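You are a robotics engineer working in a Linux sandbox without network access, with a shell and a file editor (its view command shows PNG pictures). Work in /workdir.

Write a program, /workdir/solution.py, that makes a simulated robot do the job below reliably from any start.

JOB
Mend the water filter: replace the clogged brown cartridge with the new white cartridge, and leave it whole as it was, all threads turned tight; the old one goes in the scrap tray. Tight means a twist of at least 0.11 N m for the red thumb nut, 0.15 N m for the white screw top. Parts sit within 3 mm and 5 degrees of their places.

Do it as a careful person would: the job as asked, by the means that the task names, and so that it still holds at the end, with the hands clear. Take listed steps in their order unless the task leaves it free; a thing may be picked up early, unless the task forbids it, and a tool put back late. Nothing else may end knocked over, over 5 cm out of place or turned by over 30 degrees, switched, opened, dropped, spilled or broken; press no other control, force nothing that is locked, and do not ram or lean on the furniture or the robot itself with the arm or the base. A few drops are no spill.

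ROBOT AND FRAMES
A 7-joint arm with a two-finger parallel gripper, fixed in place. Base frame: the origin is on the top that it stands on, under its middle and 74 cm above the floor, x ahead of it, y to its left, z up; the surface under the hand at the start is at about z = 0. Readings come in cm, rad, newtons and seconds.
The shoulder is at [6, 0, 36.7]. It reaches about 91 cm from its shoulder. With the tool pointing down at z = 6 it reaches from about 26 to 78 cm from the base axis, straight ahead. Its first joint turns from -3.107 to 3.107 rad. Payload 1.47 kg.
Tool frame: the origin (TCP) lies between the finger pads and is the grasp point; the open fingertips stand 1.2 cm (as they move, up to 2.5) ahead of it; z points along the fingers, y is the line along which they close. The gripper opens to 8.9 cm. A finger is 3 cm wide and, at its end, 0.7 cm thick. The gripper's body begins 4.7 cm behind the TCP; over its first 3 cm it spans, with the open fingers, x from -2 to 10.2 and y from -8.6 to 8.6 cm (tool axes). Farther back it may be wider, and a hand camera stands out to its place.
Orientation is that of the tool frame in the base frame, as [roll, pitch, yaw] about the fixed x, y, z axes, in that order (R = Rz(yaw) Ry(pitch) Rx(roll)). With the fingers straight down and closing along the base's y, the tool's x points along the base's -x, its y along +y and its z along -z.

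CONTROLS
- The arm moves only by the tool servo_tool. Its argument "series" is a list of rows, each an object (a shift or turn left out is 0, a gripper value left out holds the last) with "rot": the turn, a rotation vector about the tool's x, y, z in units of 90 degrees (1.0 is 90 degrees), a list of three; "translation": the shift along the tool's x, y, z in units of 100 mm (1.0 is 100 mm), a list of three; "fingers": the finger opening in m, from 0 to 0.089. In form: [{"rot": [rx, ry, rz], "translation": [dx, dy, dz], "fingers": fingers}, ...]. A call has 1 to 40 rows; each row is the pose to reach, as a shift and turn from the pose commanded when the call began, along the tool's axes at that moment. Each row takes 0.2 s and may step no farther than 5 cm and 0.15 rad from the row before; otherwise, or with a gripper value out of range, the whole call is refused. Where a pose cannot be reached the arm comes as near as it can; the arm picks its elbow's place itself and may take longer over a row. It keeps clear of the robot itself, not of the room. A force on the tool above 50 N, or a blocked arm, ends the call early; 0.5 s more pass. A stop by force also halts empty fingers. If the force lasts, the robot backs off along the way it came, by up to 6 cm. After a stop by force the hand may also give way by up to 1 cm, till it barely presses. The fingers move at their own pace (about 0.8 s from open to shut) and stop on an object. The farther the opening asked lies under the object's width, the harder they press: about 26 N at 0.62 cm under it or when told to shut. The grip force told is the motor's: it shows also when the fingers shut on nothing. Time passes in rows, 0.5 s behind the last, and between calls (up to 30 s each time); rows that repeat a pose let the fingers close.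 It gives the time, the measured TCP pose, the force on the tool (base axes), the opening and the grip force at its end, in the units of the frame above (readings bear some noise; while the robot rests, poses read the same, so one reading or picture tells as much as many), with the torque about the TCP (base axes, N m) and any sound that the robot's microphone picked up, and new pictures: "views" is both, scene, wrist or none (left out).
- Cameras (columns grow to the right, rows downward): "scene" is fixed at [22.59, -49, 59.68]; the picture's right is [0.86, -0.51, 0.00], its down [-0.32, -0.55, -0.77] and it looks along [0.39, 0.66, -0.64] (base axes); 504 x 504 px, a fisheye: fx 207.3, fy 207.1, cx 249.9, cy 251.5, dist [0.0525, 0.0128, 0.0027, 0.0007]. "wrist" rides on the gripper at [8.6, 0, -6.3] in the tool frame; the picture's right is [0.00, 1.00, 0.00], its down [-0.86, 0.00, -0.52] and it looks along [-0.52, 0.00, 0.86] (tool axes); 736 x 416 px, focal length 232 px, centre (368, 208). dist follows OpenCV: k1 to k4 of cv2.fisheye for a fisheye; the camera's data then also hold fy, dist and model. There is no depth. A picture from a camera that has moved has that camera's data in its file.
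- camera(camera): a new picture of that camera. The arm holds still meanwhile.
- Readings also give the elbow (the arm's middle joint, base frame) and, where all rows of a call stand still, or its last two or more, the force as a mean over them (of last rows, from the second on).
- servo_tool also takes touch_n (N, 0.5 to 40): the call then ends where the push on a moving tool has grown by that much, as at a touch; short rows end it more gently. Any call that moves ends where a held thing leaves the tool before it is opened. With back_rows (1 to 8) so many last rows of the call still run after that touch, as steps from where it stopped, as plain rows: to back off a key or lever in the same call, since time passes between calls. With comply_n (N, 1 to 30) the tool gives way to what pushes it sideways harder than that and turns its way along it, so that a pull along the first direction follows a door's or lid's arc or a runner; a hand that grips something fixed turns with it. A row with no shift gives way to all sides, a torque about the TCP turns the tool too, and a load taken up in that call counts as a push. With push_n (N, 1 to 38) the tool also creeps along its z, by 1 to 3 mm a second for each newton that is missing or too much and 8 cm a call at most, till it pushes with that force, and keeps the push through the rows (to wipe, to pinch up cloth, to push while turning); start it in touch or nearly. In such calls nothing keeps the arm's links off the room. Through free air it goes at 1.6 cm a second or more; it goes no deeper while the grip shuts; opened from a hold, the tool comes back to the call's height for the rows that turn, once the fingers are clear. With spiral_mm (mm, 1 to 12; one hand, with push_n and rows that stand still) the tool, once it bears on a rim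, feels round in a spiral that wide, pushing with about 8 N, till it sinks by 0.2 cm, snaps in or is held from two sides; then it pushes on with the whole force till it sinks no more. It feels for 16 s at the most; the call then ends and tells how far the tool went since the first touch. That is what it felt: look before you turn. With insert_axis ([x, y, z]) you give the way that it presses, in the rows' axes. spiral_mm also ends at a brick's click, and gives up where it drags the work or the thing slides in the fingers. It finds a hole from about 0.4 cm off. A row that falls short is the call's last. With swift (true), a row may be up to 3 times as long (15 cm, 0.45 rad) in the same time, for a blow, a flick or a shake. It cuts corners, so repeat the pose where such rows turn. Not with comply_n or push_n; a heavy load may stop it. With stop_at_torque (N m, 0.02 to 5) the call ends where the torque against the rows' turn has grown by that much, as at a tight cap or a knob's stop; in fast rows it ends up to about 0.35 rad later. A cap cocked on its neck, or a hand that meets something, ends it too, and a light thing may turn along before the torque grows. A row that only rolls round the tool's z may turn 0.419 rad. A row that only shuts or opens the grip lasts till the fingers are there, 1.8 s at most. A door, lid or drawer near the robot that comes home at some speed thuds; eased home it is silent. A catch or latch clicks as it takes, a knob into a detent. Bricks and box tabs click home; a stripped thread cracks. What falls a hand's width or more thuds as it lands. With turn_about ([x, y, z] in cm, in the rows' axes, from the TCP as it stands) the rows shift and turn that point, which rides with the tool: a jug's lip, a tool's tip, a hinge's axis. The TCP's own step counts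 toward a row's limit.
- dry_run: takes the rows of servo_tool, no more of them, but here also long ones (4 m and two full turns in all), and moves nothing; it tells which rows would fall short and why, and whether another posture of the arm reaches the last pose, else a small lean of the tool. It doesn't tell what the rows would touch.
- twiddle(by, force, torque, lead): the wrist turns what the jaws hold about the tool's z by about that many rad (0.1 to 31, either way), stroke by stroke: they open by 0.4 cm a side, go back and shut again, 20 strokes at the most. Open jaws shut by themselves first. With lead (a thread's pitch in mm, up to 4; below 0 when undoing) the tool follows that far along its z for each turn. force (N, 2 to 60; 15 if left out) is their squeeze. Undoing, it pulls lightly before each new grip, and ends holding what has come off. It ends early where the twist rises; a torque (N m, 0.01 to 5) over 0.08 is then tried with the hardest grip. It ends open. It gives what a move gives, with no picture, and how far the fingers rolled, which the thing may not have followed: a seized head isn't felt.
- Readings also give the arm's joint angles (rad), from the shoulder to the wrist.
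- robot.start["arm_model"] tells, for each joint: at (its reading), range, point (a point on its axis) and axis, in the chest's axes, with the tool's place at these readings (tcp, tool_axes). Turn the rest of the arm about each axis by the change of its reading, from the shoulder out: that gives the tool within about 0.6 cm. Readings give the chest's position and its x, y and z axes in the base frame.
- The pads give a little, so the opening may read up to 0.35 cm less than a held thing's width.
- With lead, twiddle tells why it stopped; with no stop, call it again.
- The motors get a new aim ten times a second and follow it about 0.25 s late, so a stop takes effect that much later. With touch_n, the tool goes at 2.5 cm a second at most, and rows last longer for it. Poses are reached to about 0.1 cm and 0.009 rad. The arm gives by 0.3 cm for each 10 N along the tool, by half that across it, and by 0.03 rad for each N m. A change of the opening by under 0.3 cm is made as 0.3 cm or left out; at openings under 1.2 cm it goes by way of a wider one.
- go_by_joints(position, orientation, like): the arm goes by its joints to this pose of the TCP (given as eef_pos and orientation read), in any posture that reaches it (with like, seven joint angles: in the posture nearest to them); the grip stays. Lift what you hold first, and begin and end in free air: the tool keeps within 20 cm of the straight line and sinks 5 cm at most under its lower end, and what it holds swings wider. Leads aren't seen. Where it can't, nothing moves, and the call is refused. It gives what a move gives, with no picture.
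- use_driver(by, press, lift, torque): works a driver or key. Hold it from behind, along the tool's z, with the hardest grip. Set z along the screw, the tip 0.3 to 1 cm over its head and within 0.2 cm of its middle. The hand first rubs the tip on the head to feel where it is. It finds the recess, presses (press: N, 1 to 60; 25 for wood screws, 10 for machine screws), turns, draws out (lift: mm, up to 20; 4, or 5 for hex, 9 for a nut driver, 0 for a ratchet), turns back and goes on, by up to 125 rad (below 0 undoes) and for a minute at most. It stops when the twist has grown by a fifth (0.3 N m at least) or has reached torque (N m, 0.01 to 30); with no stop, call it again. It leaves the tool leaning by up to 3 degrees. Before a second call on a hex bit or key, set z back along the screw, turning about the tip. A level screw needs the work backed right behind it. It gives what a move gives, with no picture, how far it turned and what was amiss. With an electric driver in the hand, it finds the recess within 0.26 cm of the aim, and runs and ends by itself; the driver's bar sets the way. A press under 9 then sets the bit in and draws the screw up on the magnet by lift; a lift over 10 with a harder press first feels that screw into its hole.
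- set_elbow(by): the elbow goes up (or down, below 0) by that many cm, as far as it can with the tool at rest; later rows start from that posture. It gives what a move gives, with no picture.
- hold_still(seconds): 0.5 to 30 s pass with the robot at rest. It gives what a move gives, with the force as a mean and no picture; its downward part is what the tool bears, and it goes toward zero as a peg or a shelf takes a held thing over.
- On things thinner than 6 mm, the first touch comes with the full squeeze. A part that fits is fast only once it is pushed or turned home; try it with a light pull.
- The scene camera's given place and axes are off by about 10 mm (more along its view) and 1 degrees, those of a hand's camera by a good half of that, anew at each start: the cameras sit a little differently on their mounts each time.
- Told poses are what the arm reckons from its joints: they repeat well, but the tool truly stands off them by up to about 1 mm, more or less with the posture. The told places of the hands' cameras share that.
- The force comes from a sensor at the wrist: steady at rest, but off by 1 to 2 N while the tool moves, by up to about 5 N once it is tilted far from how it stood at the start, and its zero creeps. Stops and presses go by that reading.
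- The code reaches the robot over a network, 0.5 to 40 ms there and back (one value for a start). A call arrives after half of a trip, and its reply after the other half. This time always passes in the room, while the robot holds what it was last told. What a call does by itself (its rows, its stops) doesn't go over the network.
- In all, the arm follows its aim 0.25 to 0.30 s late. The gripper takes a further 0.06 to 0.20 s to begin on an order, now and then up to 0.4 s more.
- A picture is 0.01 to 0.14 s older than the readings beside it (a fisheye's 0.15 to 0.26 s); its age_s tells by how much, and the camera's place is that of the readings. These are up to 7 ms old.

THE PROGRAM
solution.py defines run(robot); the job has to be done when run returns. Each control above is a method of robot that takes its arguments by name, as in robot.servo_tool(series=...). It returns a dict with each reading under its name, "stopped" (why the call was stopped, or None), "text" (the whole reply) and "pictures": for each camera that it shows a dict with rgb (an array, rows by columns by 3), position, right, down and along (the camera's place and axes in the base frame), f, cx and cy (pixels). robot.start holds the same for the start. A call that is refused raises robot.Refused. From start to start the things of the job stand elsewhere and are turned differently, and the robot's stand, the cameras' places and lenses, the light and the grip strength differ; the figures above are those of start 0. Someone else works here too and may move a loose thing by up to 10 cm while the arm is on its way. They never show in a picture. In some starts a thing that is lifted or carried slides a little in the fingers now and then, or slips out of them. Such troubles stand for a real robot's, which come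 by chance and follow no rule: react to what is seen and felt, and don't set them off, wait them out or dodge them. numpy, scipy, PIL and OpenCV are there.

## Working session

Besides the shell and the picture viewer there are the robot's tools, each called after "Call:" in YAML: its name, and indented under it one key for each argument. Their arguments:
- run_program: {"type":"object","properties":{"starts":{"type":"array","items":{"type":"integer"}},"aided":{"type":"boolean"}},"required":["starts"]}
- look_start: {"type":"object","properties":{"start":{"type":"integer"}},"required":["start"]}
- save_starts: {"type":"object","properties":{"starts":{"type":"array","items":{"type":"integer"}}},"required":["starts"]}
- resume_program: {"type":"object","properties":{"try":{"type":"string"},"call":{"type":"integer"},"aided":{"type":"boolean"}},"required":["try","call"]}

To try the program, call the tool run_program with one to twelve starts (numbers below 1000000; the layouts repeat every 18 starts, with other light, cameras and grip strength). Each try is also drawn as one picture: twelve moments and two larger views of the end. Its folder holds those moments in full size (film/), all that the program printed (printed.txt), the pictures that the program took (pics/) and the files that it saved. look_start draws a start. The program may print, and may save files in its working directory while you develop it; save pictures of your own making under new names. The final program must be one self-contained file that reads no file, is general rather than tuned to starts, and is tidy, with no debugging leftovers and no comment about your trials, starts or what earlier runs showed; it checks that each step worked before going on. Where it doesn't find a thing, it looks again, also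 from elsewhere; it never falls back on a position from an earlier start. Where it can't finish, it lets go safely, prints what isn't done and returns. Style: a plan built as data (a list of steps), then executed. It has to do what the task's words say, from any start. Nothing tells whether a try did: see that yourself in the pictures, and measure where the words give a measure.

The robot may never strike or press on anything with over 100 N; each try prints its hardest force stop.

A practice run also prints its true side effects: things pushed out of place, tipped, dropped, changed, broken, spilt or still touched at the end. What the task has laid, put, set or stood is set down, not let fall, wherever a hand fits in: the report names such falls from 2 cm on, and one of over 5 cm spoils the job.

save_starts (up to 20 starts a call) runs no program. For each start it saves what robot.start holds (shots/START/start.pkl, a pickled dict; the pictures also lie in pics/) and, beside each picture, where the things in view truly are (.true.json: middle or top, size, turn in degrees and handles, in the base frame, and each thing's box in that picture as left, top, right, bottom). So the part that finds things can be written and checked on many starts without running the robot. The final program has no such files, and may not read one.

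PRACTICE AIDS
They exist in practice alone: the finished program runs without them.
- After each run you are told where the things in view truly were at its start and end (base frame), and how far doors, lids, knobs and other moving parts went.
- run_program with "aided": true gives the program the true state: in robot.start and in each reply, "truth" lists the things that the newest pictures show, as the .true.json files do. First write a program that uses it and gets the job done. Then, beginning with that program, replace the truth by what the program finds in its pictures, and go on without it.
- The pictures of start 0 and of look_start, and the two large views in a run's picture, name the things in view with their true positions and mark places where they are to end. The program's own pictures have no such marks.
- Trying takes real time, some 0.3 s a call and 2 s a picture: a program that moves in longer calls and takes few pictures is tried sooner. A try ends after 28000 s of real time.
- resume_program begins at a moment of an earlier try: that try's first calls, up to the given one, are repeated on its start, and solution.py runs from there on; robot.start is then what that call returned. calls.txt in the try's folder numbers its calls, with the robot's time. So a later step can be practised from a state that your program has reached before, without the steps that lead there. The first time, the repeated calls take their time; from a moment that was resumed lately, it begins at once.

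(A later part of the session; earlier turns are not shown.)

```bash
cd /workdir && cat src/g_arm.py src/h_eyes.py
```

```text
# ---------------------------------------------------------------- moving

class Arm:
    """The robot's controls, with the commanded pose kept track of and each move checked."""

    def __init__(self, robot):
        self.robot, self.reply = robot, robot.start
        self.aim = self.pose
        self.holding = False

    @property
    def pose(self):
        return tool_pose(self.reply)

    @property
    def joints(self):
        return np.array(self.reply["joint angles"], float)

    @property
    def opening(self):
        return self.reply["gripper_width"]

    @property
    def gripping(self):
        return self.reply["gripper_force"] > 4

    def call(self, control, **arguments):
        """Uses a control and tells why it stopped, if it did."""
        try:
            self.reply = getattr(self.robot, control)(**arguments)
        except self.robot.Refused as refusal:
            raise Trouble(f"{control} was refused: {refusal}") from None
        if self.holding and not self.gripping:
            self.holding, self.aim = False, self.pose
            raise Slipped("the part slipped out of the fingers")
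        return self.reply["stopped"]

    def arrive(self, goal, stopped):
        self.aim = goal
        if stopped or np.linalg.norm(self.pose.p - goal.p) > 0.7 \
                or np.linalg.norm(turn_between(self.pose.R, goal.R)) > 0.05:
            self.aim = self.pose
            raise Trouble(f"the arm fell short ({stopped or 'out of reach'})")

    def slide(self, goal, step=3.0, touch=None):
        """Moves the tool in a straight line; tells whether a touch of so many newtons ended the move."""
        start = self.aim
        move = start.inverse() @ goal
        rotvec, length = Rotation.from_matrix(move.R).as_rotvec(), np.linalg.norm(move.p)
        count = int(np.ceil(max(length / step, np.linalg.norm(rotvec) / 0.12, 1)))
        if count > 40:
            return self.slide(start.toward(goal, 0.5), step, touch) or self.slide(goal, step, touch)
        rows = [{"translation": (share * move.p / 10).tolist(), "rot": (share * rotvec / (np.pi / 2)).tolist()}
                for share in np.arange(1, count + 1) / count]
        stopped = self.call("servo_tool", series=rows, **({"touch_n": touch} if touch else {}))
        if stopped and touch:
            self.aim = start.toward(goal, (self.pose.p - start.p) @ (goal.p - start.p) / max(length ** 2, 1e-6))
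            return True
        self.arrive(goal, stopped)
        return False

    def lift(self, by, step=3.0):
        self.slide(self.aim.shifted(by * UP), step)

    def swing(self, goal, joints):
        """Goes by the joints to a posture."""
        stopped = self.call("go_by_joints", position=goal.p.tolist(), like=joints.tolist(),
                            orientation=Rotation.from_matrix(goal.R).as_euler("xyz").tolist())
        self.arrive(goal, stopped)

    def open(self, opening):
        self.holding = False
        self.call("servo_tool", series=[{"fingers": min(opening, 8.9) / 100}])

    def grip(self, width):
        """Shuts the fingers on a thing of this width; tells whether they met it."""
        self.call("servo_tool", series=[{"fingers": (width - 0.55) / 100}])
        self.holding = self.gripping and -0.4 < self.opening - width < 0.3
        return self.holding

    def twiddle(self, turns, part, torque):
        """Turns a part on its thread; gives the reply's words."""
        self.holding = False
        self.call("twiddle", by=2 * np.pi * turns, force=15 if turns > 0 else 30, torque=torque,
                  lead=float(np.copysign(part.pitch, turns)))
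        self.aim = self.pose
        return self.reply["stopped"] or ""

    def look(self, camera):
        self.call("servo_tool", series=[{}], views="wrist")
        return View(self.reply, camera)


class Pilot:
    """Chooses poses and postures with room around them, and ways between them."""

    CEILING = 46
    ARM_UP = (0.0, 0.0, 1.7)  # the second to fourth joint, with the hand high over everything

    def __init__(self, arm, scene):
        self.arm, self.scene = arm, scene
        self.kinematics = Kinematics(arm.robot.start)
        self.load = np.zeros((0, 3))

    def room(self, tool, opening, posts, forearm=()):
        balls = np.vstack([hand_balls(opening), np.pad(self.load, ((0, 0), (0, 1)))])
        centres = tool.apply(balls[:, :3])
        if (centres[:, 2] - balls[:, 3]).min() < -0.15:
            return -1.0
        return self.scene.room(np.vstack([centres, *forearm]), np.r_[balls[:, 3], [7.0] * len(forearm)], posts)

    def room_along(self, path, opening, posts):
        rooms = []
        for joints in path:
            tool, points, axes = self.kinematics.chain(joints)
            rooms.append(self.room(tool, opening, posts, [points[4] - back * axes[4] for back in (8, 16)]))
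        return min(rooms)

    def rank(self, options, opening, ignore):
        """The options (cost, pose to work at, pose to come from) that the arm can take, with their postures."""
        posts, now, ranked = self.scene.posts(ignore), self.arm.joints, []
        for cost, work, hover in sorted(options, key=lambda option: option[0]):
            if ranked and cost > min(entry[0] for entry in ranked) - 0.4:
                break
            if min(self.room(work.toward(hover, share), opening, posts) for share in (0, 0.5, 1)) < 0.5:
                continue
            for joints in self.kinematics.postures(hover, now)[:3]:
                path = self.kinematics.follow(joints, hover, work)
                room = self.room_along(path, opening, posts) if path else 0
                if room >= 0.5:
                    margin = min(self.kinematics.margin(posture) for posture in path)
                    wrist = min(abs(posture[5]) for posture in path)
                    strain = 0.12 * np.abs(joints - now).sum() + abs(joints[2]) + 0.5 * max(4 - room, 0) \
                        + 5 * max(0.5 - margin, 0) + 5 * max(0.45 - wrist, 0) + 0.7 * max(abs(joints[4]) - 1.3, 0)
                    ranked.append((cost + strain, work, hover, joints))
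        return sorted(ranked, key=lambda entry: entry[0])

    def ladder(self, pose, joints, posts):
        """Poses and postures on a line along which the tool can rise from a pose: straight up or else aslant."""
        offset = at_height(pose.p - self.kinematics.shoulder, 0)
        easing = unit(offset) * np.sign(45 - np.linalg.norm(offset))
        least = min(self.room_along([joints], self.arm.opening, posts) - 0.2, 0.3)
        ladders = []
        for slope in (0.0, 0.4, 0.8):
            rungs = [(pose, joints)]
            while rungs[-1][0].p[2] < self.CEILING:
                higher = rungs[-1][0].shifted(3 * (UP + slope * easing))
                path = self.kinematics.follow(rungs[-1][1], rungs[-1][0], higher)
                if path is None or self.room_along(path[-1:], self.arm.opening, posts) < least:
                    break
                rungs.append((higher, path[-1]))
            ladders.append(rungs)
            if rungs[-1][0].p[2] > 33:
                break
        return max(ladders, key=len)

    def way(self, hover, joints):
        """The least raised pose here from which the joints can swing to a goal, and the stops on the way; or None."""
        arm, kinematics, posts = self.arm, self.kinematics, self.scene.posts()
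        least = np.clip(self.room_along([arm.joints, joints], arm.opening, posts) - 0.2, 0.5, 1.5)
        floor = min(arm.aim.p[2], hover.p[2]) - 1.5
        ladders = self.ladder(arm.aim, arm.joints, posts), self.ladder(hover, joints, posts)
        for detour, height in product((False, True), np.arange(floor, self.CEILING + 3, 3)):
            (up, first), (over, last) = (min(rungs, key=lambda rung: abs(rung[0].p[2] - height)) for rungs in ladders)
            corners = [first] + [np.r_[end[0], self.ARM_UP, end[4:]] for end in (first, last) if detour] + [last]
            path = self.steps(corners, 0.12, 1)
            if min(kinematics.chain(posture)[0].p[2] for posture in path) > floor \
                    and self.room_along(path, arm.opening, posts) >= least:
                stops = self.steps(corners, 1.2, np.inf)[:-1]
                return up, [(kinematics.chain(stop)[0], stop) for stop in stops] + [(over, last)]
        return None

    @staticmethod
    def steps(corners, size, norm):
        """Postures along straight joint moves between the corners, in steps of no more than this size."""
        counts = [int(np.linalg.norm(end - start, norm) / size) + 1 for start, end in zip(corners, corners[1:])]
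        return np.vstack([np.linspace(start, end, count + 1)[1:] for start, end, count in zip(corners, corners[1:], counts)])

    def travel(self, hover, joints):
        """Takes the tool to a pose, in this posture; tells whether it got there."""
        arm, way = self.arm, self.way(hover, joints)
        if way is None:
            return False
        up, stops = way
        try:
            if up.p[2] > arm.aim.p[2] + 0.1:
                arm.slide(up)
            for pose, posture in stops:
                arm.swing(pose, posture)
            if arm.aim.p[2] > hover.p[2] + 0.1:
                arm.slide(hover)
        except Slipped:
            raise
        except Trouble:
            return False
        return True

    def approach(self, options, ignore=()):
        """Takes the tool to the best option's pose to come from, and gives its pose to work at, or None."""
        for _ in range(4):
            ranked = self.rank(options, self.arm.opening, ignore)[:3]
            if not ranked:
                break
            for _, work, hover, joints in ranked:
                if self.travel(hover, joints):
                    return work
                options = [option for option in options if option[1] is not work]
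        return None

    def can_slide(self, goal):
        path = self.kinematics.follow(self.arm.joints, self.arm.aim, goal)
        return path is not None and self.room_along(path, self.arm.opening, self.scene.posts(["rod"])) > 0.3

    def rise(self, height):
        """Lifts the tool straight up to this height, or as far as the arm can."""
        arm = self.arm
        for z in np.arange(height, arm.aim.p[2] + 0.1, -2):
            if self.kinematics.follow(arm.joints, arm.aim, arm.aim.raised_to(z)):
                arm.slide(arm.aim.raised_to(z))
                return

    def visit(self, poses):
        """Takes the tool to the best of these poses; tells whether it got there."""
        return self.approach([(0.0, pose, pose) for pose in poses]) is not None


# ---------------------------------------------------------------- finding things

ALONG_TABLE = 0.5 * np.eye(6)[:2]
ANY_WAY = np.diag([0.5, 0.5, 0.5, 0.15, 0.15, 0.15])


def stances(part, place):
    """The ways that a part may rest at a place: standing, propped on an edge, or on its side."""
    radius, half = part.shape.radius, part.shape.height / 2
    ways = [(0.0, 0.0, half + floor) for floor in (0.0, 0.8)]
    ways += [(0.27, heading, half + 0.55) for heading in np.arange(6) * np.pi / 3]
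    if half > 0.8:
        ways += [(np.pi / 2, heading, radius) for heading in np.arange(12) * np.pi / 6]
    if part in (NUT, TOP):
        ways.append((np.pi, 0.0, half))
    turns = [(turn(tilt * level(heading)), z) for tilt, heading, z in ways]
    return [Pose(at_height(place, z) - half * R[:, 2], R) for R, z in turns]


class Eyes:
    """Looks at things with the hand camera and keeps the scene up to date."""

    SURVEY_HEIGHT = 42.0
    # cost, slant of the line of sight, lean of the hand, added distance
    CLOSE_VIEWS = ((0, 0.47, 0.0, 0), (1.5, 0.7, 0.3, 0), (1.5, 0.0, -0.2, 0), (2, 0.47, 0.0, 7), (2.5, 0.85, 0.6, 0),
                   (3, 0.0, -0.5, 4))

    def __init__(self, arm, scene, pilot):
        self.arm, self.scene, self.pilot = arm, scene, pilot
        self.camera = Camera()
        self.shoulder = pilot.kinematics.shoulder
        self.mount = arm.pose.local(arm.reply["pictures"]["wrist"]["position"])

    def look(self):
        view = self.arm.look(self.camera)
        if len(self.pilot.load):
            view.in_the_way.append(view.tool.apply(self.pilot.load))
        return view

    def views_from(self, *choices):
        """A picture from one pose out of each choice that the arm can reach."""
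        return [self.look() for poses in choices if self.pilot.visit(poses)]

    def from_above(self, place, height, heading):
        """Poses from which the camera looks straight down on a place."""
        return [Pose(at_height(place - 5 * level(heading + turned), height), hand_axes(heading + turned, -0.4))
                for turned in (0.0, 0.5, -0.5)]

    def high_views(self, spots):
        """Pictures from high up, at these (azimuth, distance, heading) about the shoulder."""
        return self.views_from(*(self.from_above(self.shoulder + distance * level(azimuth), self.SURVEY_HEIGHT,
                                                 azimuth + heading) for azimuth, distance, heading in spots))

    def survey(self):
        """Finds the filter, calibrates the camera on it, maps the table and finds the tray and the new cartridge."""
        scene = self.scene
        self.pilot.rise(self.SURVEY_HEIGHT)
        scene.table = scene.filter = scene.tray = None
        views, azimuth = [], bearing(self.arm.pose.p - self.shoulder)
        for offsets in ((0.5, 0.0, -0.5), (-1.0, 1.0), (1.6, -1.6), (-2.2, 2.2)):
            views += self.high_views([(azimuth + offset, 47, 0.6) for offset in offsets])
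            self.camera.learn_colours(views)
            scene.filter = self.spot_filter(views)
            if scene.filter is not None:
                break
        else:
            raise Trouble("the filter was not found")
        azimuth = bearing(scene.filter - self.shoulder)
        views += self.high_views([(azimuth - 0.55, 48, 1.0), (azimuth, 55, 2.2), (azimuth + 0.55, 48, 3.4)])
        scene.chart(views)
        views += self.calibrate()
        table = Table(views)
        trays = table.peaks(table.island("orange", 1.5, (0, 6), (9.5, 11.5)), 0.2, 9)
        if not trays:
            raise Trouble("the scrap tray was not found")
        scene.tray = trays[0]
        scene.chart(views)
        score = table.island("white", 4.4, (0, 1.5), (4, 6)) * (apart(table.cells, scene.filter) > 8.5)
        for place in table.peaks(score, 0.03, 6):
            close = self.close_views(NEW, place, 2)
            if self.examine(NEW, place, close):
                scene.chart(views + close)
                return
        raise Trouble("the white cartridge was not found")

    @staticmethod
    def spot_filter(views):
        table = Table(views)
        for place in table.peaks(table.island("white", 1.5, (4.5, 6.5), (8.5, 10.5)), 0.1, 9):
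            for view in sorted(views, key=lambda view: apart(view.eye.p, place))[:2]:
                guess = search([view], WHOLE_FILTER, [upright(place)], square(3, 0.25))[0]
                pose, support = fit_pose([view], WHOLE_FILTER, guess, np.eye(6)[:3])
                if support > 0.6:
                    return at_height(pose.p, 0)
        return None

    def calibrate(self):
        """Finds how the camera sits on its mount from pictures of the filter, taken all round."""
        place = self.scene.filter
        azimuth = bearing(place - self.shoulder)
        spots = [(0, 27, 0.0, [heading]) for heading in (-0.8, -2.4, 2.4, 0.8)] \
            + [(0, 21.5, 0.0, (0.8, 2.4)), (-6, 28, -0.4, (0.8, 2.4)), (10, 27, 0.5, (1.6, 2.4, -1.6, -2.4, 0.4))]
        views = self.views_from(*([Pose(at_height(place + back * level(azimuth + heading), height),
                                        hand_axes(azimuth + heading, lean)) for heading in headings]
                                  for back, height, lean, headings in spots))
        if len(views) < 5:
            raise Trouble("the filter could not be looked at from all sides")
        for shape, reaches in ((Shape(BASE), (16, 10, 6)), (WHOLE_FILTER, (8, 5, 3, 2, 1.5))):
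            def seen_as(values, view):
                error = self.camera.error.nudged(values[2:] * [0.5, 0.5, 0.5, 0.01, 0.01, 0.01])
                return (view.told @ error).inverse() @ upright(place + at_height(values, 0))

            values, support = fit_outline(views, shape, seen_as, 8, reaches)
            self.camera.error = self.camera.error.nudged(values[2:] * [0.5, 0.5, 0.5, 0.01, 0.01, 0.01])
            place = place + at_height(values, 0)
        if support < 0.65:
            self.camera.error = upright(np.zeros(3))
            raise Trouble("the pictures of the filter do not agree")
        self.scene.filter = place
        return views

    def find_base(self, view, within=1.2):
        """The place of the filter's base in a picture, near where it was, or None."""
        stacked = sum((part.on_rod(height) for part, height in self.scene.stack.items()), ())
        base = Shape(BASE, screens=tuple((radius + 0.15, bottom, top) for radius, bottom, top in stacked))
        tiles = [upright(self.scene.filter + shift) for shift in square(max(within - 2, 0), 4)]
        pose, support = max((fit_pose([view], base, guess, ALONG_TABLE)
                             for guess in search([view], base, tiles, square(min(within, 2), 0.15))),
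                            key=lambda fit: fit[1])
        return pose.p if support > 0.6 else None

    def hunt_filter(self):
        """Finds the filter anew, from above."""
        for height, heading in ((32, 1.6), (38, 3.1), (42, -1.6)):
            place = self.scene.filter
            for view in self.views_from(self.from_above(place, height, bearing(place - self.shoulder) + heading)):
                place = self.find_base(view, within=14)
                if place is not None:
                    self.scene.filter = place
                    return
        raise Trouble("the filter was not found again")

    def height_on_rod(self, view, part, lowest, highest):
        """How high a part sits on the rod, or None if it isn't seen there."""
        shape = Shape(part.shape.cylinders[1:] if part in (COVER, NUT) else part.shape.cylinders)
        poses = [upright(at_height(self.scene.filter, z)) for z in np.arange(lowest, highest + 0.1, 0.2)]
        fits = [fit_pose([view], shape, guess, np.diag([0.05, 0.05, 0.3, 0, 0, 0])[:3], (3, 2))
                for guess in search([view], shape, poses, square(0.1, 0.1))]
        pose, support = max(fits, key=lambda fit: fit[1])
        return pose.p[2] if support > 0.6 and view.has_colour(part, pose) else None

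    def clings(self, view, part, lift):
        """Tells whether a part's lower rim is seen raised by the lift of the part above, or on its seat; else None."""
        radius = part.shape.cylinders[0][0]
        rim = Shape(((radius, 0.0, 0.02),), screens=((radius, 0.0, part.shape.height),))
        field = view.edge_field(1.0)
        seated, raised = (view.likeness(field, rim, upright(at_height(self.scene.filter, part.seat + by)),
                                        square(0.2, 0.05)).max() for by in (0.0, lift))
        return bool(raised > seated) if max(seated, raised) > max(0.4, min(seated, raised) + 0.15) else None

    def close_views(self, part, place, count):
        """Pictures of a part on the table from close by, each from another side."""
        middle, distance = at_height(place, part.shape.height / 2), max(part.shape.height, part.width) + 14
        views = []
        for _ in range(count):
            options = []
            for cost, slant, lean, farther in self.CLOSE_VIEWS:
                for heading in HEADINGS:
                    ray, R = np.sin(slant) * level(heading) + np.cos(slant) * UP, hand_axes(heading, lean)
                    pose = Pose(middle + (distance + farther) * ray - R @ self.mount, R)
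                    alike = max([ray @ unit(view.eye.p - middle) for view in views], default=0)
                    options.append((cost + 40 * max(alike - 0.8, 0), pose, pose))
            if self.pilot.approach(options) is not None:
                views.append(self.look())
        return views

    def accept(self, part, fits, views):
        """Notes the best of these fits as a loose part's pose, if it has the part's colour and is no other part."""
        scene = self.scene
        for pose, support in sorted(fits, key=lambda fit: -fit[1]):
            middle = pose.apply(part.shape.height / 2 * UP)
            if support > 0.62 and all(view.has_colour(part, pose) for view in views) \
                    and all(np.linalg.norm(scene.middle(other) - middle) > 1.5 for other in scene.loose if other is not part):
                scene.loose[part] = pose
                return True
        return False

    def examine(self, part, place, views):
        """Looks in close pictures for a part that may rest in any way at a place; tells whether it is there."""
        guesses = search(views, part.shape, stances(part, place), square(2.6, 0.2), 5) if views else []
        return self.accept(part, [fit_pose(views, part.shape, guess, ANY_WAY, (6, 4, 2.5, 2)) for guess in guesses], views)

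    def sight(self, part):
        """Checks that a part still rests as it did, and finds its place exactly."""
        views = self.close_views(part, self.scene.middle(part), 1)
        guesses = search(views, part.shape, [self.scene.loose[part]], square(2, 0.1)) if views else []
        return self.accept(part, [fit_pose(views, part.shape, guess, ALONG_TABLE) for guess in guesses], views)

    def views_around(self, place, height):
        """Three pictures from above, from around a place or as near to it as the arm gets."""
        azimuth = bearing(place - self.shoulder)
        spot = self.shoulder + np.clip(apart(place, self.shoulder), 32, 58) * level(azimuth)
        return self.views_from(*(self.from_above(spot + 7 * level(azimuth + side), height, azimuth + side)
                                 for side in (0.8, 2.9, -1.3)))

    def hunt(self, part, hint):
        """Searches the table for a part, farther and farther around the hint."""
        scene, views = self.scene, []
        scene.loose.pop(part, None)
        for height, radius in ((32, 20), (42, 70)):
            views += self.views_around(hint, height)
            table = Table(views)
            middle = min(part.shape.height, part.width) / 2
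            share = table.share(part.colour, middle) * (1 - table.share("wood", middle)) \
                * (table.count(None, [middle])[..., 0] > 1.5)
            score = table.round_mean(share, 0, 1.5) ** 2 * (1 - table.round_mean(share, part.width, part.width + 2))
            score *= (apart(table.cells, hint) < radius) & (scene.table.room[..., 1] > 1)
            for x, y, size, _ in scene.posts(["tray"]):
                score[apart(table.cells, np.array([x, y])) < size] = 0
            if any(self.examine(part, place, self.close_views(part, place, 2)) for place in table.peaks(score, 0.1, 6)):
                return
        raise Trouble(f"the {part.name} was not found")

    def sight_tray(self, views, within=14):
        """Finds the tray, of which the pictures may show a part only, near where it was; tells whether it is there."""
        table = Table(views)
        seen = np.minimum(table.count(None, [TRAY_RIM])[..., 0], 1)
        layer = (seen * (2 * table.share("orange", TRAY_RIM) - 1)).astype(np.float32)
        offsets = box_corners(np.arange(-10, 11), np.arange(-10, 11), [0])
        outlines = [np.abs(offsets @ turn(heading * UP)).max(1).reshape(21, 21) for heading in np.arange(9) * np.pi / 18]
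        area = np.max([cv2.filter2D(layer, -1, np.clip(TRAY_HALF + 0.5 - outline, 0, 1)) for outline in outlines], axis=0)
        area *= apart(table.cells, self.scene.tray) < within
        if area.max() > 35:
            self.scene.tray = table.cells.reshape(-1, 3)[area.argmax()]
        return area.max() > 35

    def find_hold(self, view, part, hold):
        """The pose of the held part in the tool's frame, or None where the picture doesn't show it well."""
        hidden, view.in_the_way = view.in_the_way, []
        x, y, z = view.tool.R.T
        pivot = view.tool.apply(fingertip(part.width) * UP - 1.0 * UP)
        pose = view.tool @ hold
        poses = [Pose(pivot + R @ (pose.p - pivot), R @ pose.R) for R in (turn(a * y) for a in np.arange(-12, 13) * 0.06)]
        freedoms = np.array([np.r_[0.3 * x, 0, 0, 0], np.r_[0.3 * z, 0, 0, 0], np.r_[0.05 * y, 0, 0, 0],
                             np.r_[0, 0, 0, 0.03 * y]])
        guesses = [pose] + search([view], part.shape, poses, square(1.2, 0.1)[:, :2] @ [x, z])
        fits = [fit_pose([view], part.shape, guess, freedoms, (5, 3, 2)) for guess in guesses]
        view.in_the_way = hidden
        pose, support = max(fits, key=lambda fit: fit[1])
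        if support < fits[0][1] + 0.06:
            pose, support = fits[0]
        return view.tool.inverse() @ pose if support > 0.6 else None
```

```bash
cd /workdir && cat src/i_job.py
```

```text
# ---------------------------------------------------------------- the job

class Job:
    """The steps of the job.  A held part is moved by the place of its bottom's middle."""

    OVER_ROD = ROD_TIP + 2.0

    def __init__(self, robot):
        self.arm, self.scene = Arm(robot), Scene()
        self.pilot = Pilot(self.arm, self.scene)
        self.eyes = Eyes(self.arm, self.scene, self.pilot)
        self.hold = None  # the pose, in the tool's frame, of the part that is held or about to be
        self.hold_seen = False
        self.last_seen = {}
        self.lanes = []  # balls that the hand will fill later on, which parked parts keep clear of

    # ---- handling

    @property
    def bottom(self):
        return (self.arm.pose @ self.hold).p

    def move(self, place, step=3.0, touch=None):
        """Brings the part upright to a place; tells whether a touch ended the move."""
        R = self.arm.aim.R
        R = tilt_to(R @ self.hold.R[:, 2]).T @ R
        return self.arm.slide(Pose(place - R @ self.hold.p, R), step, touch)

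    def options(self, place, hover, cost=0.0, headings=HEADINGS):
        """The tool's poses that have the part upright at a place and at the hover height over it."""
        grasp = self.hold.inverse()
        return [(cost, upright(place, h) @ grasp, upright(at_height(place, hover), h) @ grasp) for h in headings]

    def bear(self, part, hold):
        self.hold = hold
        self.pilot.load = hold.apply(part.shape.hull(0.1)) if self.arm.holding else np.zeros((0, 3))

    def open_for(self, part):
        if len(self.pilot.load):
            self.last_seen[part] = self.bottom
        self.arm.open(part.width + 2.2)
        self.bear(part, self.hold or part.grasp(0).inverse())

    def look_at_hold(self, part):
        """A picture, from which the held part's pose in the fingers is corrected."""
        arm, view = self.arm, self.eyes.look()
        if not arm.holding:
            return view
        hold, leaning = self.eyes.find_hold(view, part, self.hold), arm.aim
        if leaning.R[2, 2] > -0.93 and not (hold and alike(hold, self.hold)):
            # A leaning hand sees the part against the room; against the table its outline is surer.
            plumb = Pose(leaning.p + 4 * UP, hand_axes(bearing(leaning.R[:, 0])))
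            if self.pilot.can_slide(plumb):
                arm.slide(plumb)
                hold = self.eyes.find_hold(self.eyes.look(), part, self.hold)
                arm.slide(leaning)
        self.hold_seen = hold is not None
        self.bear(part, hold or self.hold)
        view.in_the_way = [view.tool.apply(self.pilot.load)]
        return view

    def well_held(self, part):
        return alike(self.hold, part.grasp(0).inverse(), 0.65, 0.09)

    def lower(self, place, expected):
        """Lowers the part at a place until it touches; gives the height of its bottom, or None without a touch."""
        if self.bottom[2] < expected + 0.9 or not self.move(at_height(place, expected + 0.7), 0.5, touch=4):
            if not self.move(at_height(place, expected - 0.6), 0.15, touch=3):
                return None
        return self.bottom[2]

    def come_over_rod(self, part, height):
        """Takes the hand over the rod, such that it can go down till the part is at this height."""
        scene = self.scene
        for _ in range(3):
            if self.pilot.approach(self.options(at_height(scene.filter, height), self.OVER_ROD), ["rod"]) is None:
                raise Trouble("the hand has no room at the filter")
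            view = self.look_at_hold(part)
            place = self.eyes.find_base(view)
            if place is not None and not part.lean:  # a leaning hand sees too little of the base to place it well
                scene.filter = place
            if place is not None and apart(place, scene.filter) < 0.5:
                self.move(at_height(scene.filter, self.OVER_ROD))
                return view
            self.eyes.hunt_filter()
        raise Trouble("the filter is not where it was seen")

    def centre_on_rod(self, part):
        """Centres the open hand on a threaded part."""
        place = self.eyes.find_base(self.eyes.look())
        if place is not None:
            self.scene.filter = place
        self.move(at_height(self.scene.filter, np.clip(self.bottom[2], part.seat, part.seat + part.travel)))

    def take_off(self, part):
        """Takes the uppermost part off the rod."""
        height = self.scene.stack[part]
        self.hold, self.last_seen[part] = None, self.scene.filter
        self.open_for(part)
        self.come_over_rod(part, height)
        if self.move(at_height(self.scene.filter, height), 0.6, touch=5):
            raise Trouble(f"the hand met something on its way to the {part.name}")
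        if part.pitch:
            self.unscrew(part)
        elif not self.arm.grip(part.width):
            raise Trouble(f"the {part.name} was not gripped")
        self.bear(part, self.hold)
        del self.scene.stack[part]
        if self.scene.stack and part not in (TOP, COVER):
            self.work_loose(part, max(self.scene.stack, key=self.scene.stack.get))
        self.draw_up(part, self.OVER_ROD)

    def draw_up(self, part, height):
        if self.arm.slide(self.arm.aim.shifted((height - self.bottom[2]) * UP), 0.6, touch=8):
            self.open_for(part)
            raise Trouble(f"the {part.name} sticks on the rod")

    def work_loose(self, part, beneath):
        """Lifts a part a little and rocks it for as long as the one beneath clings to it: the rod peels that off."""
        for _ in range(30):
            self.draw_up(part, part.seat + part.travel + 1.2)
            clings = self.eyes.clings(self.eyes.look(), beneath, self.bottom[2] - part.seat)
            if clings is False:
                return
            straight, pivot = self.arm.aim, self.bottom
            for R in (turn(angle * level(bearing(straight.R[:, 0]))) for angle in (0.07, -0.07, 0.07, -0.07, 0.0)):
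                self.arm.slide(Pose(pivot + R @ (straight.p - pivot), R @ straight.R))
        if clings:
            self.lower(self.scene.filter, part.seat)
            self.open_for(part)
            raise Trouble(f"the {beneath.name} clings to the {part.name}")

    def unscrew(self, part):
        for _ in range(8):
            if "come off" in self.arm.twiddle(-2, part, torque=0.5):
                self.arm.holding = True
                return
            self.centre_on_rod(part)
        raise Trouble(f"the {part.name} does not come off its thread")

    def grasps(self, part):
        """Options for gripping a loose part: as it is needed next or, failing that, at another lean."""
        pose, options = self.scene.loose[part], []
        poses, ways = [pose], ((part, 8.0 * (part is OLD)), (replace(part, lean=0.0), 7.0), (replace(part, lean=0.4), 7.5))
        if pose.R[2, 2] < 0.7:
            ways = ((replace(part, lean=LEAN, grip=max(part.grip, 3.1)), 0.0),)
            poses += [pose @ Pose(part.shape.height * UP, turn([np.pi, 0, 0]))] * (part in EITHER_WAY_UP)
        for pose, (way, cost), heading in product(poses, ways, HEADINGS):
            work = pose @ way.grasp(heading + bearing(pose.R[2]))
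            options.append((cost + 4 * abs(work.R[2, 1]), work, work.shifted(-7 * work.R[:, 2])))
        return options

    def pick(self, part):
        """Picks a loose part up."""
        scene, arm = self.scene, self.arm
        self.open_for(part)
        if part in scene.loose:
            self.last_seen[part] = scene.middle(part)
        if part not in scene.loose or not self.eyes.sight(part):
            self.eyes.hunt(part, self.last_seen[part])
        work = self.pilot.approach(self.grasps(part), ignore=[part])
        if work is None:
            raise Trouble(f"the hand has no room at the {part.name}")
        hover = arm.aim
        if arm.slide(work, 0.6, touch=5) or not arm.grip(part.width):
            self.open_for(part)
            arm.slide(hover)
            raise Trouble(f"the {part.name} was not gripped")
        self.bear(part, self.squared(part, arm.pose.inverse() @ scene.loose.pop(part)))
        arm.lift(0.6)
        arm.slide(hover, 1.5)

    @staticmethod
    def squared(part, hold):
        """A part's pose in the fingers, once they have centred it and put its axis square to their closing."""
        middle, axis = hold.apply(part.shape.height / 2 * UP) * [1, 0, 1], unit(hold.R[:, 2] * [1, 0, 1])
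        if part in EITHER_WAY_UP and axis[2] > 0:
            axis = -axis
        return Pose(middle - part.shape.height / 2 * axis, np.column_stack([np.cross([0, -1, 0], axis), [0, -1, 0], axis]))

    def fetch(self, part):
        if not self.arm.holding:
            self.take_off(part) if part in self.scene.stack else self.pick(part)

    def release(self, part, floor):
        self.scene.loose[part] = upright(at_height(self.bottom, floor))
        self.open_for(part)
        self.arm.lift(7)

    def set_down(self, part, place):
        """Sets the held part down at a place and lifts the hand off it; tells whether it met the floor there."""
        height = self.lower(place, place[2])
        if height is None or abs(height - place[2]) > 0.5:
            self.move(at_height(place, place[2] + 6))
            return False
        self.release(part, place[2])
        return True

    def parking(self, part, spacing):
        """Places on bare table, out of the way of the work, with their costs."""
        scene, table = self.scene, self.scene.table
        tall = 7 if part is COVER else 0
        reach, way = apart(table.cells, self.eyes.shoulder), apart(table.cells, scene.filter)
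        gaps = [(ndimage.distance_transform_edt(table.bare), 6 + tall / 2), (table.room[..., 6], 10),
                (scene.off_stand(table.cells), 10), (way - 9, 8 + tall), (apart(table.cells, scene.tray) - 9, 5 + tall)]
        gaps += [(apart(table.cells, scene.middle(other)), (14 if other in (COVER, NEW) else 9) + tall)
                 for other in scene.loose]
        gaps += [(apart(table.cells, place), 10) for place in scene.shunned]
        free = np.all([gap > spacing * least for gap, least in gaps], axis=0) & (reach > 30) & (reach < 68)
        free[1::2] = free[:, 1::2] = False
        cost = 0.08 * np.abs(way - 17 - 2 * tall) + 0.03 * np.abs(reach - 46)
        for x, y, z, radius in self.lanes:
            aside = np.maximum(apart(table.cells, np.array([x, y])) - part.shape.radius, 0)
            cost += 3 * (np.hypot(aside, max(z - part.shape.height, 0)) < radius + 2.5)
        return list(zip(table.cells[free], cost[free]))

    def come_over_table(self, part):
        """Takes the held part over a free place at which the hand can also grip it as it should; gives the place."""
        def options(places):
            return [option for place, cost in places for option in self.options(place, 6, cost, HEADINGS[::2])]

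        for spacing in (1.0, 0.7):
            places, hold = self.parking(part, spacing), self.hold
            if not self.well_held(part):
                self.bear(part, part.grasp(0).inverse())
                places = [((work @ self.hold).p, cost)
                          for cost, work, _, _ in self.pilot.rank(options(places), part.width + 3, ())]
                self.bear(part, hold)
            if self.pilot.approach(options(places)):
                return at_height(self.bottom, 0)
        return None

    def park(self, part):
        """Stands the held part on the table or, where the hand can't have it upright there, lays it down."""
        for _ in range(4):
            place, hold = self.come_over_table(part), self.hold
            if place is None:
                break
            self.look_at_hold(part)
            if alike(self.hold, hold):
                self.move(at_height(place, 6))
                if self.set_down(part, place):
                    return
                self.scene.shunned.append(place)
        self.bear(part, part.grasp(0).inverse())
        place = self.come_over_table(part)
        if place is None:
            raise Trouble(f"no place was found for the {part.name}")
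        self.move(place - 0.4 * UP, 0.3, touch=3)
        self.release(part, 0.0)

    def thread(self, part):
        """Lowers the held part onto the rod, feeling for the way where it stops short, and lets go."""
        rest, offset = part.seat + part.travel, np.zeros(3)
        stop = self.lower(self.scene.filter, ROD_TIP if part is not COVER else rest)
        for _ in range(4):
            if stop is None:
                stop = self.lower(self.scene.filter + offset, rest)
            if stop is None:
                raise Trouble(f"the {part.name} found no seat")
            if stop < rest + 0.3:
                break
            offset, stop = self.feel_way(part, offset, stop, rest)
        else:
            raise Trouble(f"the {part.name} does not go down the rod")
        self.scene.stack[part] = rest
        self.open_for(part)

    def feel_way(self, part, offset, block, rest):
        """Tries places around till the part passes a block; gives the offset that did and the height of a new stop."""
        rings = ((0.17, 6), (0.33, 10), (0.5, 14)) if block > ROD_TIP - 0.3 else ((0.1, 6), (0.2, 8))
        for shift in np.vstack([ring(radius, np.arange(count) * 2 * np.pi / count) for radius, count in rings]):
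            place = self.scene.filter + offset + shift
            self.arm.lift(0.4)
            self.move(at_height(place, block + 0.3))
            stop = self.lower(place, block - 0.1)
            if stop is None or stop < block - 0.35:
                return offset + shift, stop
        if block < rest + 1.5:
            return offset, rest
        raise Trouble(f"the {part.name} does not go onto the rod")

    def tighten(self, part):
        """Turns a threaded part down till it is tight twice in a row."""
        self.hold, tight = part.grasp(0).inverse(), 0
        for _ in range(12):
            self.centre_on_rod(part)
            tight = tight + 1 if "rose" in self.arm.twiddle(2, part, part.twist) else 0
            if tight == 2:
                self.scene.stack[part] = part.seat
                return
        raise Trouble(f"the {part.name} does not get tight")

    def recover(self, part):
        """After a mishap: lifts the hand clear and finds out whether the part is on the rod."""
        arm, scene = self.arm, self.scene
        if part is None or arm.holding and apart(self.bottom, scene.filter) > 3:
            return
        if not arm.holding:
            self.open_for(part)
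        self.pilot.rise(self.OVER_ROD + part.grip)
        if not arm.holding and part not in scene.loose and apart(self.last_seen[part], scene.filter) < 12:
            scene.stack.pop(part, None)
            self.hold = part.grasp(0).inverse()
            height = self.eyes.height_on_rod(self.come_over_rod(part, part.seat), part, part.seat, ROD_TIP)
            if height is not None:
                scene.stack[part] = part.seat if height < part.seat + 0.4 else height

    # ---- steps

    def survey(self, _):
        """Finds the things, and the room that the leaning hand will need at them."""
        scene = self.scene
        self.eyes.survey()
        self.hold, balls = OLD.grasp(0).inverse(), hand_balls(OLD.width + 2.2)
        for options, ignore in ((self.options(at_height(scene.filter, OLD.seat), self.OVER_ROD), "rod"),
                                (self.options(at_height(scene.tray, TRAY_FLOOR), 12), "tray"), (self.grasps(NEW), NEW)):
            for _, work, _, _ in self.pilot.rank(options, OLD.width + 2.2, [ignore])[:1]:
                self.lanes += np.column_stack([work.apply(balls[:, :3]), balls[:, 3]]).tolist()

    def set_aside(self, part):
        if part not in self.scene.loose:
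            self.fetch(part)
            self.park(part)

    def discard(self, part):
        scene, eyes = self.scene, self.eyes
        self.fetch(part)
        for _ in range(4):
            place = at_height(scene.tray, TRAY_FLOOR)
            if self.pilot.approach(self.options(place, 12), ["tray"]) is None:
                self.park(part)
                raise Trouble("the hand has no room at the tray")
            if not eyes.sight_tray([self.look_at_hold(part)]):
                eyes.sight_tray(eyes.views_around(place, 38), within=40)
            elif apart(scene.tray, place) < 2.5 and self.set_down(part, at_height(scene.tray, TRAY_FLOOR)):
                self.move(at_height(self.bottom, 12))
                if eyes.sight_tray([eyes.look()]) and apart(scene.middle(part), scene.tray) > 4.5:
                    raise Trouble(f"the {part.name} stands beside the tray")
                return
        raise Trouble(f"the {part.name} could not be set in the tray")

    def bring(self, part):
        """Brings a part over the rod; one that sits badly in the fingers is set down and gripped anew."""
        for count in range(4):
            self.fetch(part)
            if self.well_held(part):
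                self.come_over_rod(part, part.seat)
                if self.well_held(part) and (self.hold_seen or count):
                    return
            elif count:
                self.scene.shunned.append(self.last_seen[part])
            self.park(part)
        raise Trouble(f"the {part.name} sits badly in the fingers")

    def fit(self, part):
        if self.scene.stack.get(part, np.inf) > part.seat + part.travel + 0.3:
            self.bring(part)
            self.thread(part)
        elif part.pitch:
            self.come_over_rod(part, part.seat)
            self.move(at_height(self.scene.filter, self.scene.stack[part]), 0.6, touch=5)
        if part.pitch:
            self.tighten(part)
        self.move(at_height(self.bottom, self.OVER_ROD))
        height = self.eyes.height_on_rod(self.eyes.look(), part, part.seat - 0.4, part.seat + 2.5)
        if height is not None and height > part.seat + 0.6:
            raise Trouble(f"the {part.name} is not down on its seat")

    def withdraw(self, _):
        self.pilot.rise(34)

    def let_go(self, part):
        """Sets down what is still held and lifts the hand clear."""
        if self.arm.holding:
            self.park(part)
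        self.arm.open(8.9)
        self.withdraw(None)


PLAN = [
    ("survey the table", Job.survey, None),
    ("unscrew the top", Job.set_aside, TOP),
    ("take off the cover", Job.set_aside, COVER),
    ("unscrew the thumb nut", Job.set_aside, NUT),
    ("take off the pressure plate", Job.set_aside, PLATE),
    ("take off the carbon block", Job.set_aside, CARBON),
    ("take off the spacer", Job.set_aside, SPACER),
    ("put the brown cartridge in the scrap tray", Job.discard, OLD),
    ("fit the white cartridge", Job.fit, NEW),
    ("fit the spacer", Job.fit, SPACER),
    ("fit the carbon block", Job.fit, CARBON),
    ("fit the pressure plate", Job.fit, PLATE),
    ("screw the thumb nut tight", Job.fit, NUT),
    ("fit the cover", Job.fit, COVER),
    ("screw the top tight", Job.fit, TOP),
    ("lift the hand clear", Job.withdraw, None),
]
ATTEMPTS = 6


def attempt(job, title, step, part):
    """Does a step, starting it again after a mishap; tells whether it got done."""
    for count in range(ATTEMPTS):
        try:
            if count:
                job.recover(part)
            step(job, part)
            return True
        except Trouble as trouble:
            print(f"{title}: {trouble}")
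    return False


def run(robot):
    job = Job(robot)
    for index, (title, step, part) in enumerate(PLAN):
        if not attempt(job, title, step, part):
            try:
                job.let_go(part)
            except Trouble as trouble:
                print(f"letting go: {trouble}")
            print("Not done: " + "; ".join(entry[0] for entry in PLAN[index:]) + ".")
            return
    print("The filter is mended.")
```

```bash
cd /workdir && cat t15.py && cat t14.py && cat dev.py && cat ed.py && cat devlog.py && ls runs | tail -30
```

```text
from dev import *
N={OLD:"clogged brown cartridge",NEW:"new white cartridge",COVER:"filter cover"}
P=(OLD,NEW,SPACER,CARBON,PLATE,NUT,COVER,TOP); res={}
for run in sorted(os.listdir('runs')):
    if not run.startswith(('021','015')): continue
    R=load_run(run)
    for r in R:
        if r['holding'] or r['step'].startswith('surv'): continue
        v=View(r,cam_of(r)); T={t['name']:t for t in r['truth']}; op=v.open_part()
        for part in P:
            t=T.get(N.get(part,part.name))
            if not t or t['centre'][2]>part.shape.height/2+1.2: continue
            c=np.array(t['centre'])
            if np.linalg.norm(v.eye.p-c)>32: continue
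            px=v.project(c+0.6*(part.shape.hull()-part.shape.height/2*UP)); seen=look_up(op,px)
            if seen.sum()<20: continue
            for col in ('brown','pale','blue','dark','red'):
                res.setdefault((part.name,col),[]).append(look_up(v.colour(col),px)@seen/seen.sum())
for part in P:
    print(part.name, len(res.get((part.name,'red'),[])), {col:np.round(np.percentile(res[part.name,col],[0,10,50,100]),2).tolist() for col in ('brown','pale','blue','dark','red') if (part.name,col) in res and (max(res[part.name,col])>0.2 or col==part.colour)})
from dev import *
class E: pass
for run in sorted(os.listdir('runs')):
    if not run.startswith(('021','015')): continue
    R=[r for r in load_run(run) if r['step'].startswith('put the') and r['holding'] and r['eef_pos'][2]>12 and abs(tool_pose(r).p[2]-8)>3]
    out=[]
    for r in R[:3]:
        v=View(r,cam_of(r)); T={t['name']:t for t in r['truth']}
        if 'scrap tray' not in T: continue
        c=np.array(T['scrap tray']['centre'])
        v.in_the_way=[v.tool.apply(OLD.grasp(0).inverse().apply(OLD.shape.hull(0.1)))]
        e=E(); e.scene=Scene(); e.scene.tray=c+[5,5,0]
        ok=Eyes.sight_tray(e,[v]); out.append((bool(ok),r['eef_pos'][2],np.round((e.scene.tray-c)[:2],1).tolist()))
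    print(run,out)
# dev-only helpers: load sources and recorded pictures
import glob,json,pickle,numpy as np,cv2,sys,os
from PIL import Image, ImageDraw
np.set_printoptions(precision=3,suppress=True,linewidth=200)
src=''.join(open(f).read() for f in sorted(glob.glob('/workdir/src/*.py')))
open('/tmp/S.py','w').write(src); sys.path.insert(0,'/tmp')
import S
from S import *
MT=Pose(np.array([8.61,0,-6.39]),np.array([[0,1,0],[-0.8557,0,-0.5175],[-0.5175,0,0.8557]]).T)
def reply_of(png,w=8.88):
    d=json.load(open(png[:-4]+'.json')); d['rgb']=np.array(Image.open(png).convert('RGB'))
    cam=Pose(np.array(d['position']),np.column_stack([d['right'],d['down'],d['along']])); t=cam@MT.inverse()
    return {'pictures':{'wrist':d},'eef_pos':t.p,'orientation':Rotation.from_matrix(t.R).as_euler('xyz'),'gripper_width':w}
def truth(s):
    T={}
    for f in glob.glob(f'shots/{s%18}/pics/*.true.json')+glob.glob(f'shots/{s%18+18}/pics/*.true.json'):
        for t in json.load(open(f))['things']: T.setdefault(t['name'],t)
    return T
def sheet(ims,cols,name='v/a.png'):
    ims=[np.asarray(i) for i in ims]; ims=[np.dstack([i]*3) if i.ndim==2 else i for i in ims]
    h=max(i.shape[0] for i in ims); w=max(i.shape[1] for i in ims)
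    ims=[np.pad(i,((0,h-i.shape[0]),(0,w-i.shape[1]),(0,0))) for i in ims]
    while len(ims)%cols: ims.append(ims[0]*0)
    Image.fromarray(np.vstack([np.hstack(ims[i:i+cols]) for i in range(0,len(ims),cols)]).astype('u1')).save(name)
STARTS=(0,1,2,3,4,5,6,9,12,13,14,17)
if os.path.exists('v/a.png'): os.remove('v/a.png')
def load_run(run):
    """replies with rgb, of a dev run"""
    R=pickle.load(open(f'runs/{run}/replies.pkl','rb'))
    P=sorted(glob.glob(f'runs/{run}/pics/*wrist.png'))[1:]
    for r,p in zip(R,P):
        d=json.load(open(p[:-4]+'.json')); d['rgb']=np.array(Image.open(p).convert('RGB')); r['pictures']={'wrist':d}; r['png']=p
    return R
class FakeRobot:
    class Refused(Exception): pass
    def __init__(s,st): s.start=pickle.load(open(f'shots/{st%36}/start.pkl','rb'))
def cam_of(r):
    c=Camera(); c.error=Pose(*r['error']); c.wood=r['wood']; return c
def sub(f, a, b):
    s = open(f).read(); assert s.count(a) == 1, (f, s.count(a), a); open(f, 'w').write(s.replace(a, b))
def span(f, a, b, new):
    """replaces from the start of a to the start of b"""
    s = open(f).read(); i = s.index(a); j = s.index(b, i) if b else len(s); open(f, 'w').write(s[:i] + new + s[j:])
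D, V, T, A, H, J = ('src/' + n + '.py' for n in ('d_things', 'e_view', 'f_table', 'g_arm', 'h_eyes', 'i_job'))


# ======== dev logging (not part of the solution)
import pickle as _pk, time as _tm, traceback as _tb
np.set_printoptions(precision=2, suppress=True, linewidth=250)
_LOG = open("log.txt", "w"); _REPLIES = []; _ST = {"n": 0, "truth": {}, "job": None}
_NAMES = {OLD: "clogged brown cartridge", NEW: "new white cartridge", COVER: "filter cover"}
def _log(*a): print(*a, file=_LOG, flush=True)
def _true(part):
    t = _ST["truth"].get(_NAMES.get(part, getattr(part, "name", part)))
    return None if t is None else (np.array(t["centre"]), t["tilt"])
_call = Arm.call
def _dcall(self, control, **kw):
    try:
        return _call(self, control, **kw)
    finally:
        r = self.reply; _ST["n"] += 1
        extra = [x[:200] for x in r["text"].split("\n") if x.split(":")[0] not in ("time_s", "eef_pos", "orientation", "contact_force", "ft_torque", "gripper_width", "gripper_force", "joint angles", "elbow", "chest position", "chest axes", "truth") and not x.startswith(("mean force", "picture"))]
        if "views" in kw:
            _ST["truth"] = {t["name"]: t for t in r.get("truth", [])}
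            j = _ST["job"]
            _REPLIES.append({k: v for k, v in r.items() if k != "pictures"} | {"n": _ST["n"], "holding": self.holding, "step": _ST.get("step"), "error": (j.eyes.camera.error.p, j.eyes.camera.error.R), "wood": j.eyes.camera.wood})
            _log(f"   #{_ST['n']} pic{len(_REPLIES)} t={r['time_s']}")
        else:
            _log(f"   #{_ST['n']} {control[:5]} t={r['time_s']} p={np.array(r['eef_pos'])} F={np.array(r['contact_force'])} w={r['gripper_width']} g={r['gripper_force']}", f"q={self.joints}" if control != "servo_tool" else "", "touch" if "touch_n" in kw else "", *extra)
Arm.call = _dcall
_fp = fit_pose
def fit_pose(*a, **k):
    p, s = _fp(*a, **k); _ST.setdefault("sup", []).append(round(s, 2)); return p, s
_fo = fit_outline
def fit_outline(*a, **k):
    v, s = _fo(*a, **k); _ST["fo"] = s; return v, s
def _wrap(cls, name, tell):
    f = getattr(cls, name)
    def g(self, *a, **k):
        _ST["sup"] = []; t0 = _tm.process_time()
        out = f(self, *a, **k)
        try: _log(f" {name}", tell(self, out, *a), _ST["sup"], f"cpu{_tm.process_time() - t0:.1f}")
        except Exception as e: _log(f" {name} logfail {e!r}")
        return out
    setattr(cls, name, g)
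def _err(p, part):
    t = _true(part); return "" if t is None else f"err={p - t[0]} tilt={t[1]}"
def _tilt(pose): return round(float(np.degrees(np.arccos(np.clip(pose.R[2, 2], -1, 1)))), 1)
def _loose(s, out, part, *a):
    return f"{part.name} {out} " + (f"{s.scene.middle(part)} mytilt={_tilt(s.scene.loose[part])} {_err(s.scene.middle(part), part)}" if out else f"true={_true(part)}")
_wrap(Eyes, "calibrate", lambda s, out: f"{len(out)} {s.camera.error.p} {np.degrees(turn_between(np.eye(3), s.camera.error.R))} sup={_ST['fo']:.2f} {s.scene.filter} {_err(s.scene.filter + 8.3 * UP, 'water filter base')}")
_wrap(Eyes, "find_base", lambda s, out, *a: "NONE" if out is None else f"{out} {_err(out + 8.3 * UP, 'water filter base')}")
_wrap(Eyes, "clings", lambda s, out, view, part, lift: f"{part.name} {out} lift={lift:.2f} " + (f"true up={_true(part)[0][2] - part.seat - part.shape.height / 2:.1f}" if _true(part) else ""))
_wrap(Eyes, "sight_tray", lambda s, out, *a: f"{out} {s.scene.tray} {_err(s.scene.tray + 1.5 * UP, 'scrap tray')}")
_wrap(Eyes, "examine", _loose); _wrap(Eyes, "sight", _loose)
_wrap(Eyes, "height_on_rod", lambda s, out, view, part, *a: f"{part.name} {out} seat={part.seat} true={_true(part)}")
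def _hold(s, out, view, part, hold):
    if out is None: return f"{part.name} NONE true={_true(part)}"
    e = part.grasp(0) @ out; e0 = part.grasp(0) @ hold; m = (view.tool @ out).apply(part.shape.height / 2 * UP)
    return f"{part.name} dev={e.p} pitch={np.degrees(np.arcsin(e.R[0, 2])):.1f} was={e0.p} {np.degrees(np.arcsin(e0.R[0, 2])):.1f} mytilt={_tilt(view.tool @ out)} {_err(m, part)}"
_wrap(Eyes, "find_hold", _hold)
_wrap(Pilot, "approach", lambda s, out, *a: "NONE" if out is None else f"{out.p} head={bearing(out.R[:, 0]):.2f}")
_wrap(Job, "lower", lambda s, out, place, exp: f"{place} exp={exp:.2f} -> {out}")
_attempt = attempt
def attempt(job, title, step, part):
    _ST["job"] = job; _ST["step"] = title; _log("==", title)
    def logged(job, part):
        try: step(job, part)
        except Trouble as t: _log("!! TROUBLE", t); raise
    if title == globals().get("STOP_AT"): raise SystemExit
    return _attempt(job, title, logged, part)
_run = run
def run(robot):
    try: _run(robot)
    except SystemExit: pass
    except Exception: _log(_tb.format_exc()); print(_tb.format_exc()[-600:])
    finally: _pk.dump(_REPLIES, open("replies.pkl", "wb"))
021_start13
021_start17
021_start2
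021_start3
021_start5
021_start6
021_start9
022_start6
023_start6
024_start0
025_start0
026_start0
027_start10
027_start13
027_start15
027_start16
027_start40
027_start43
027_start44
027_start47
027_start6
027_start9
028_start13
028_start44
028_start48
028_start50
028_start53
028_start55
028_start57
028_start67
```

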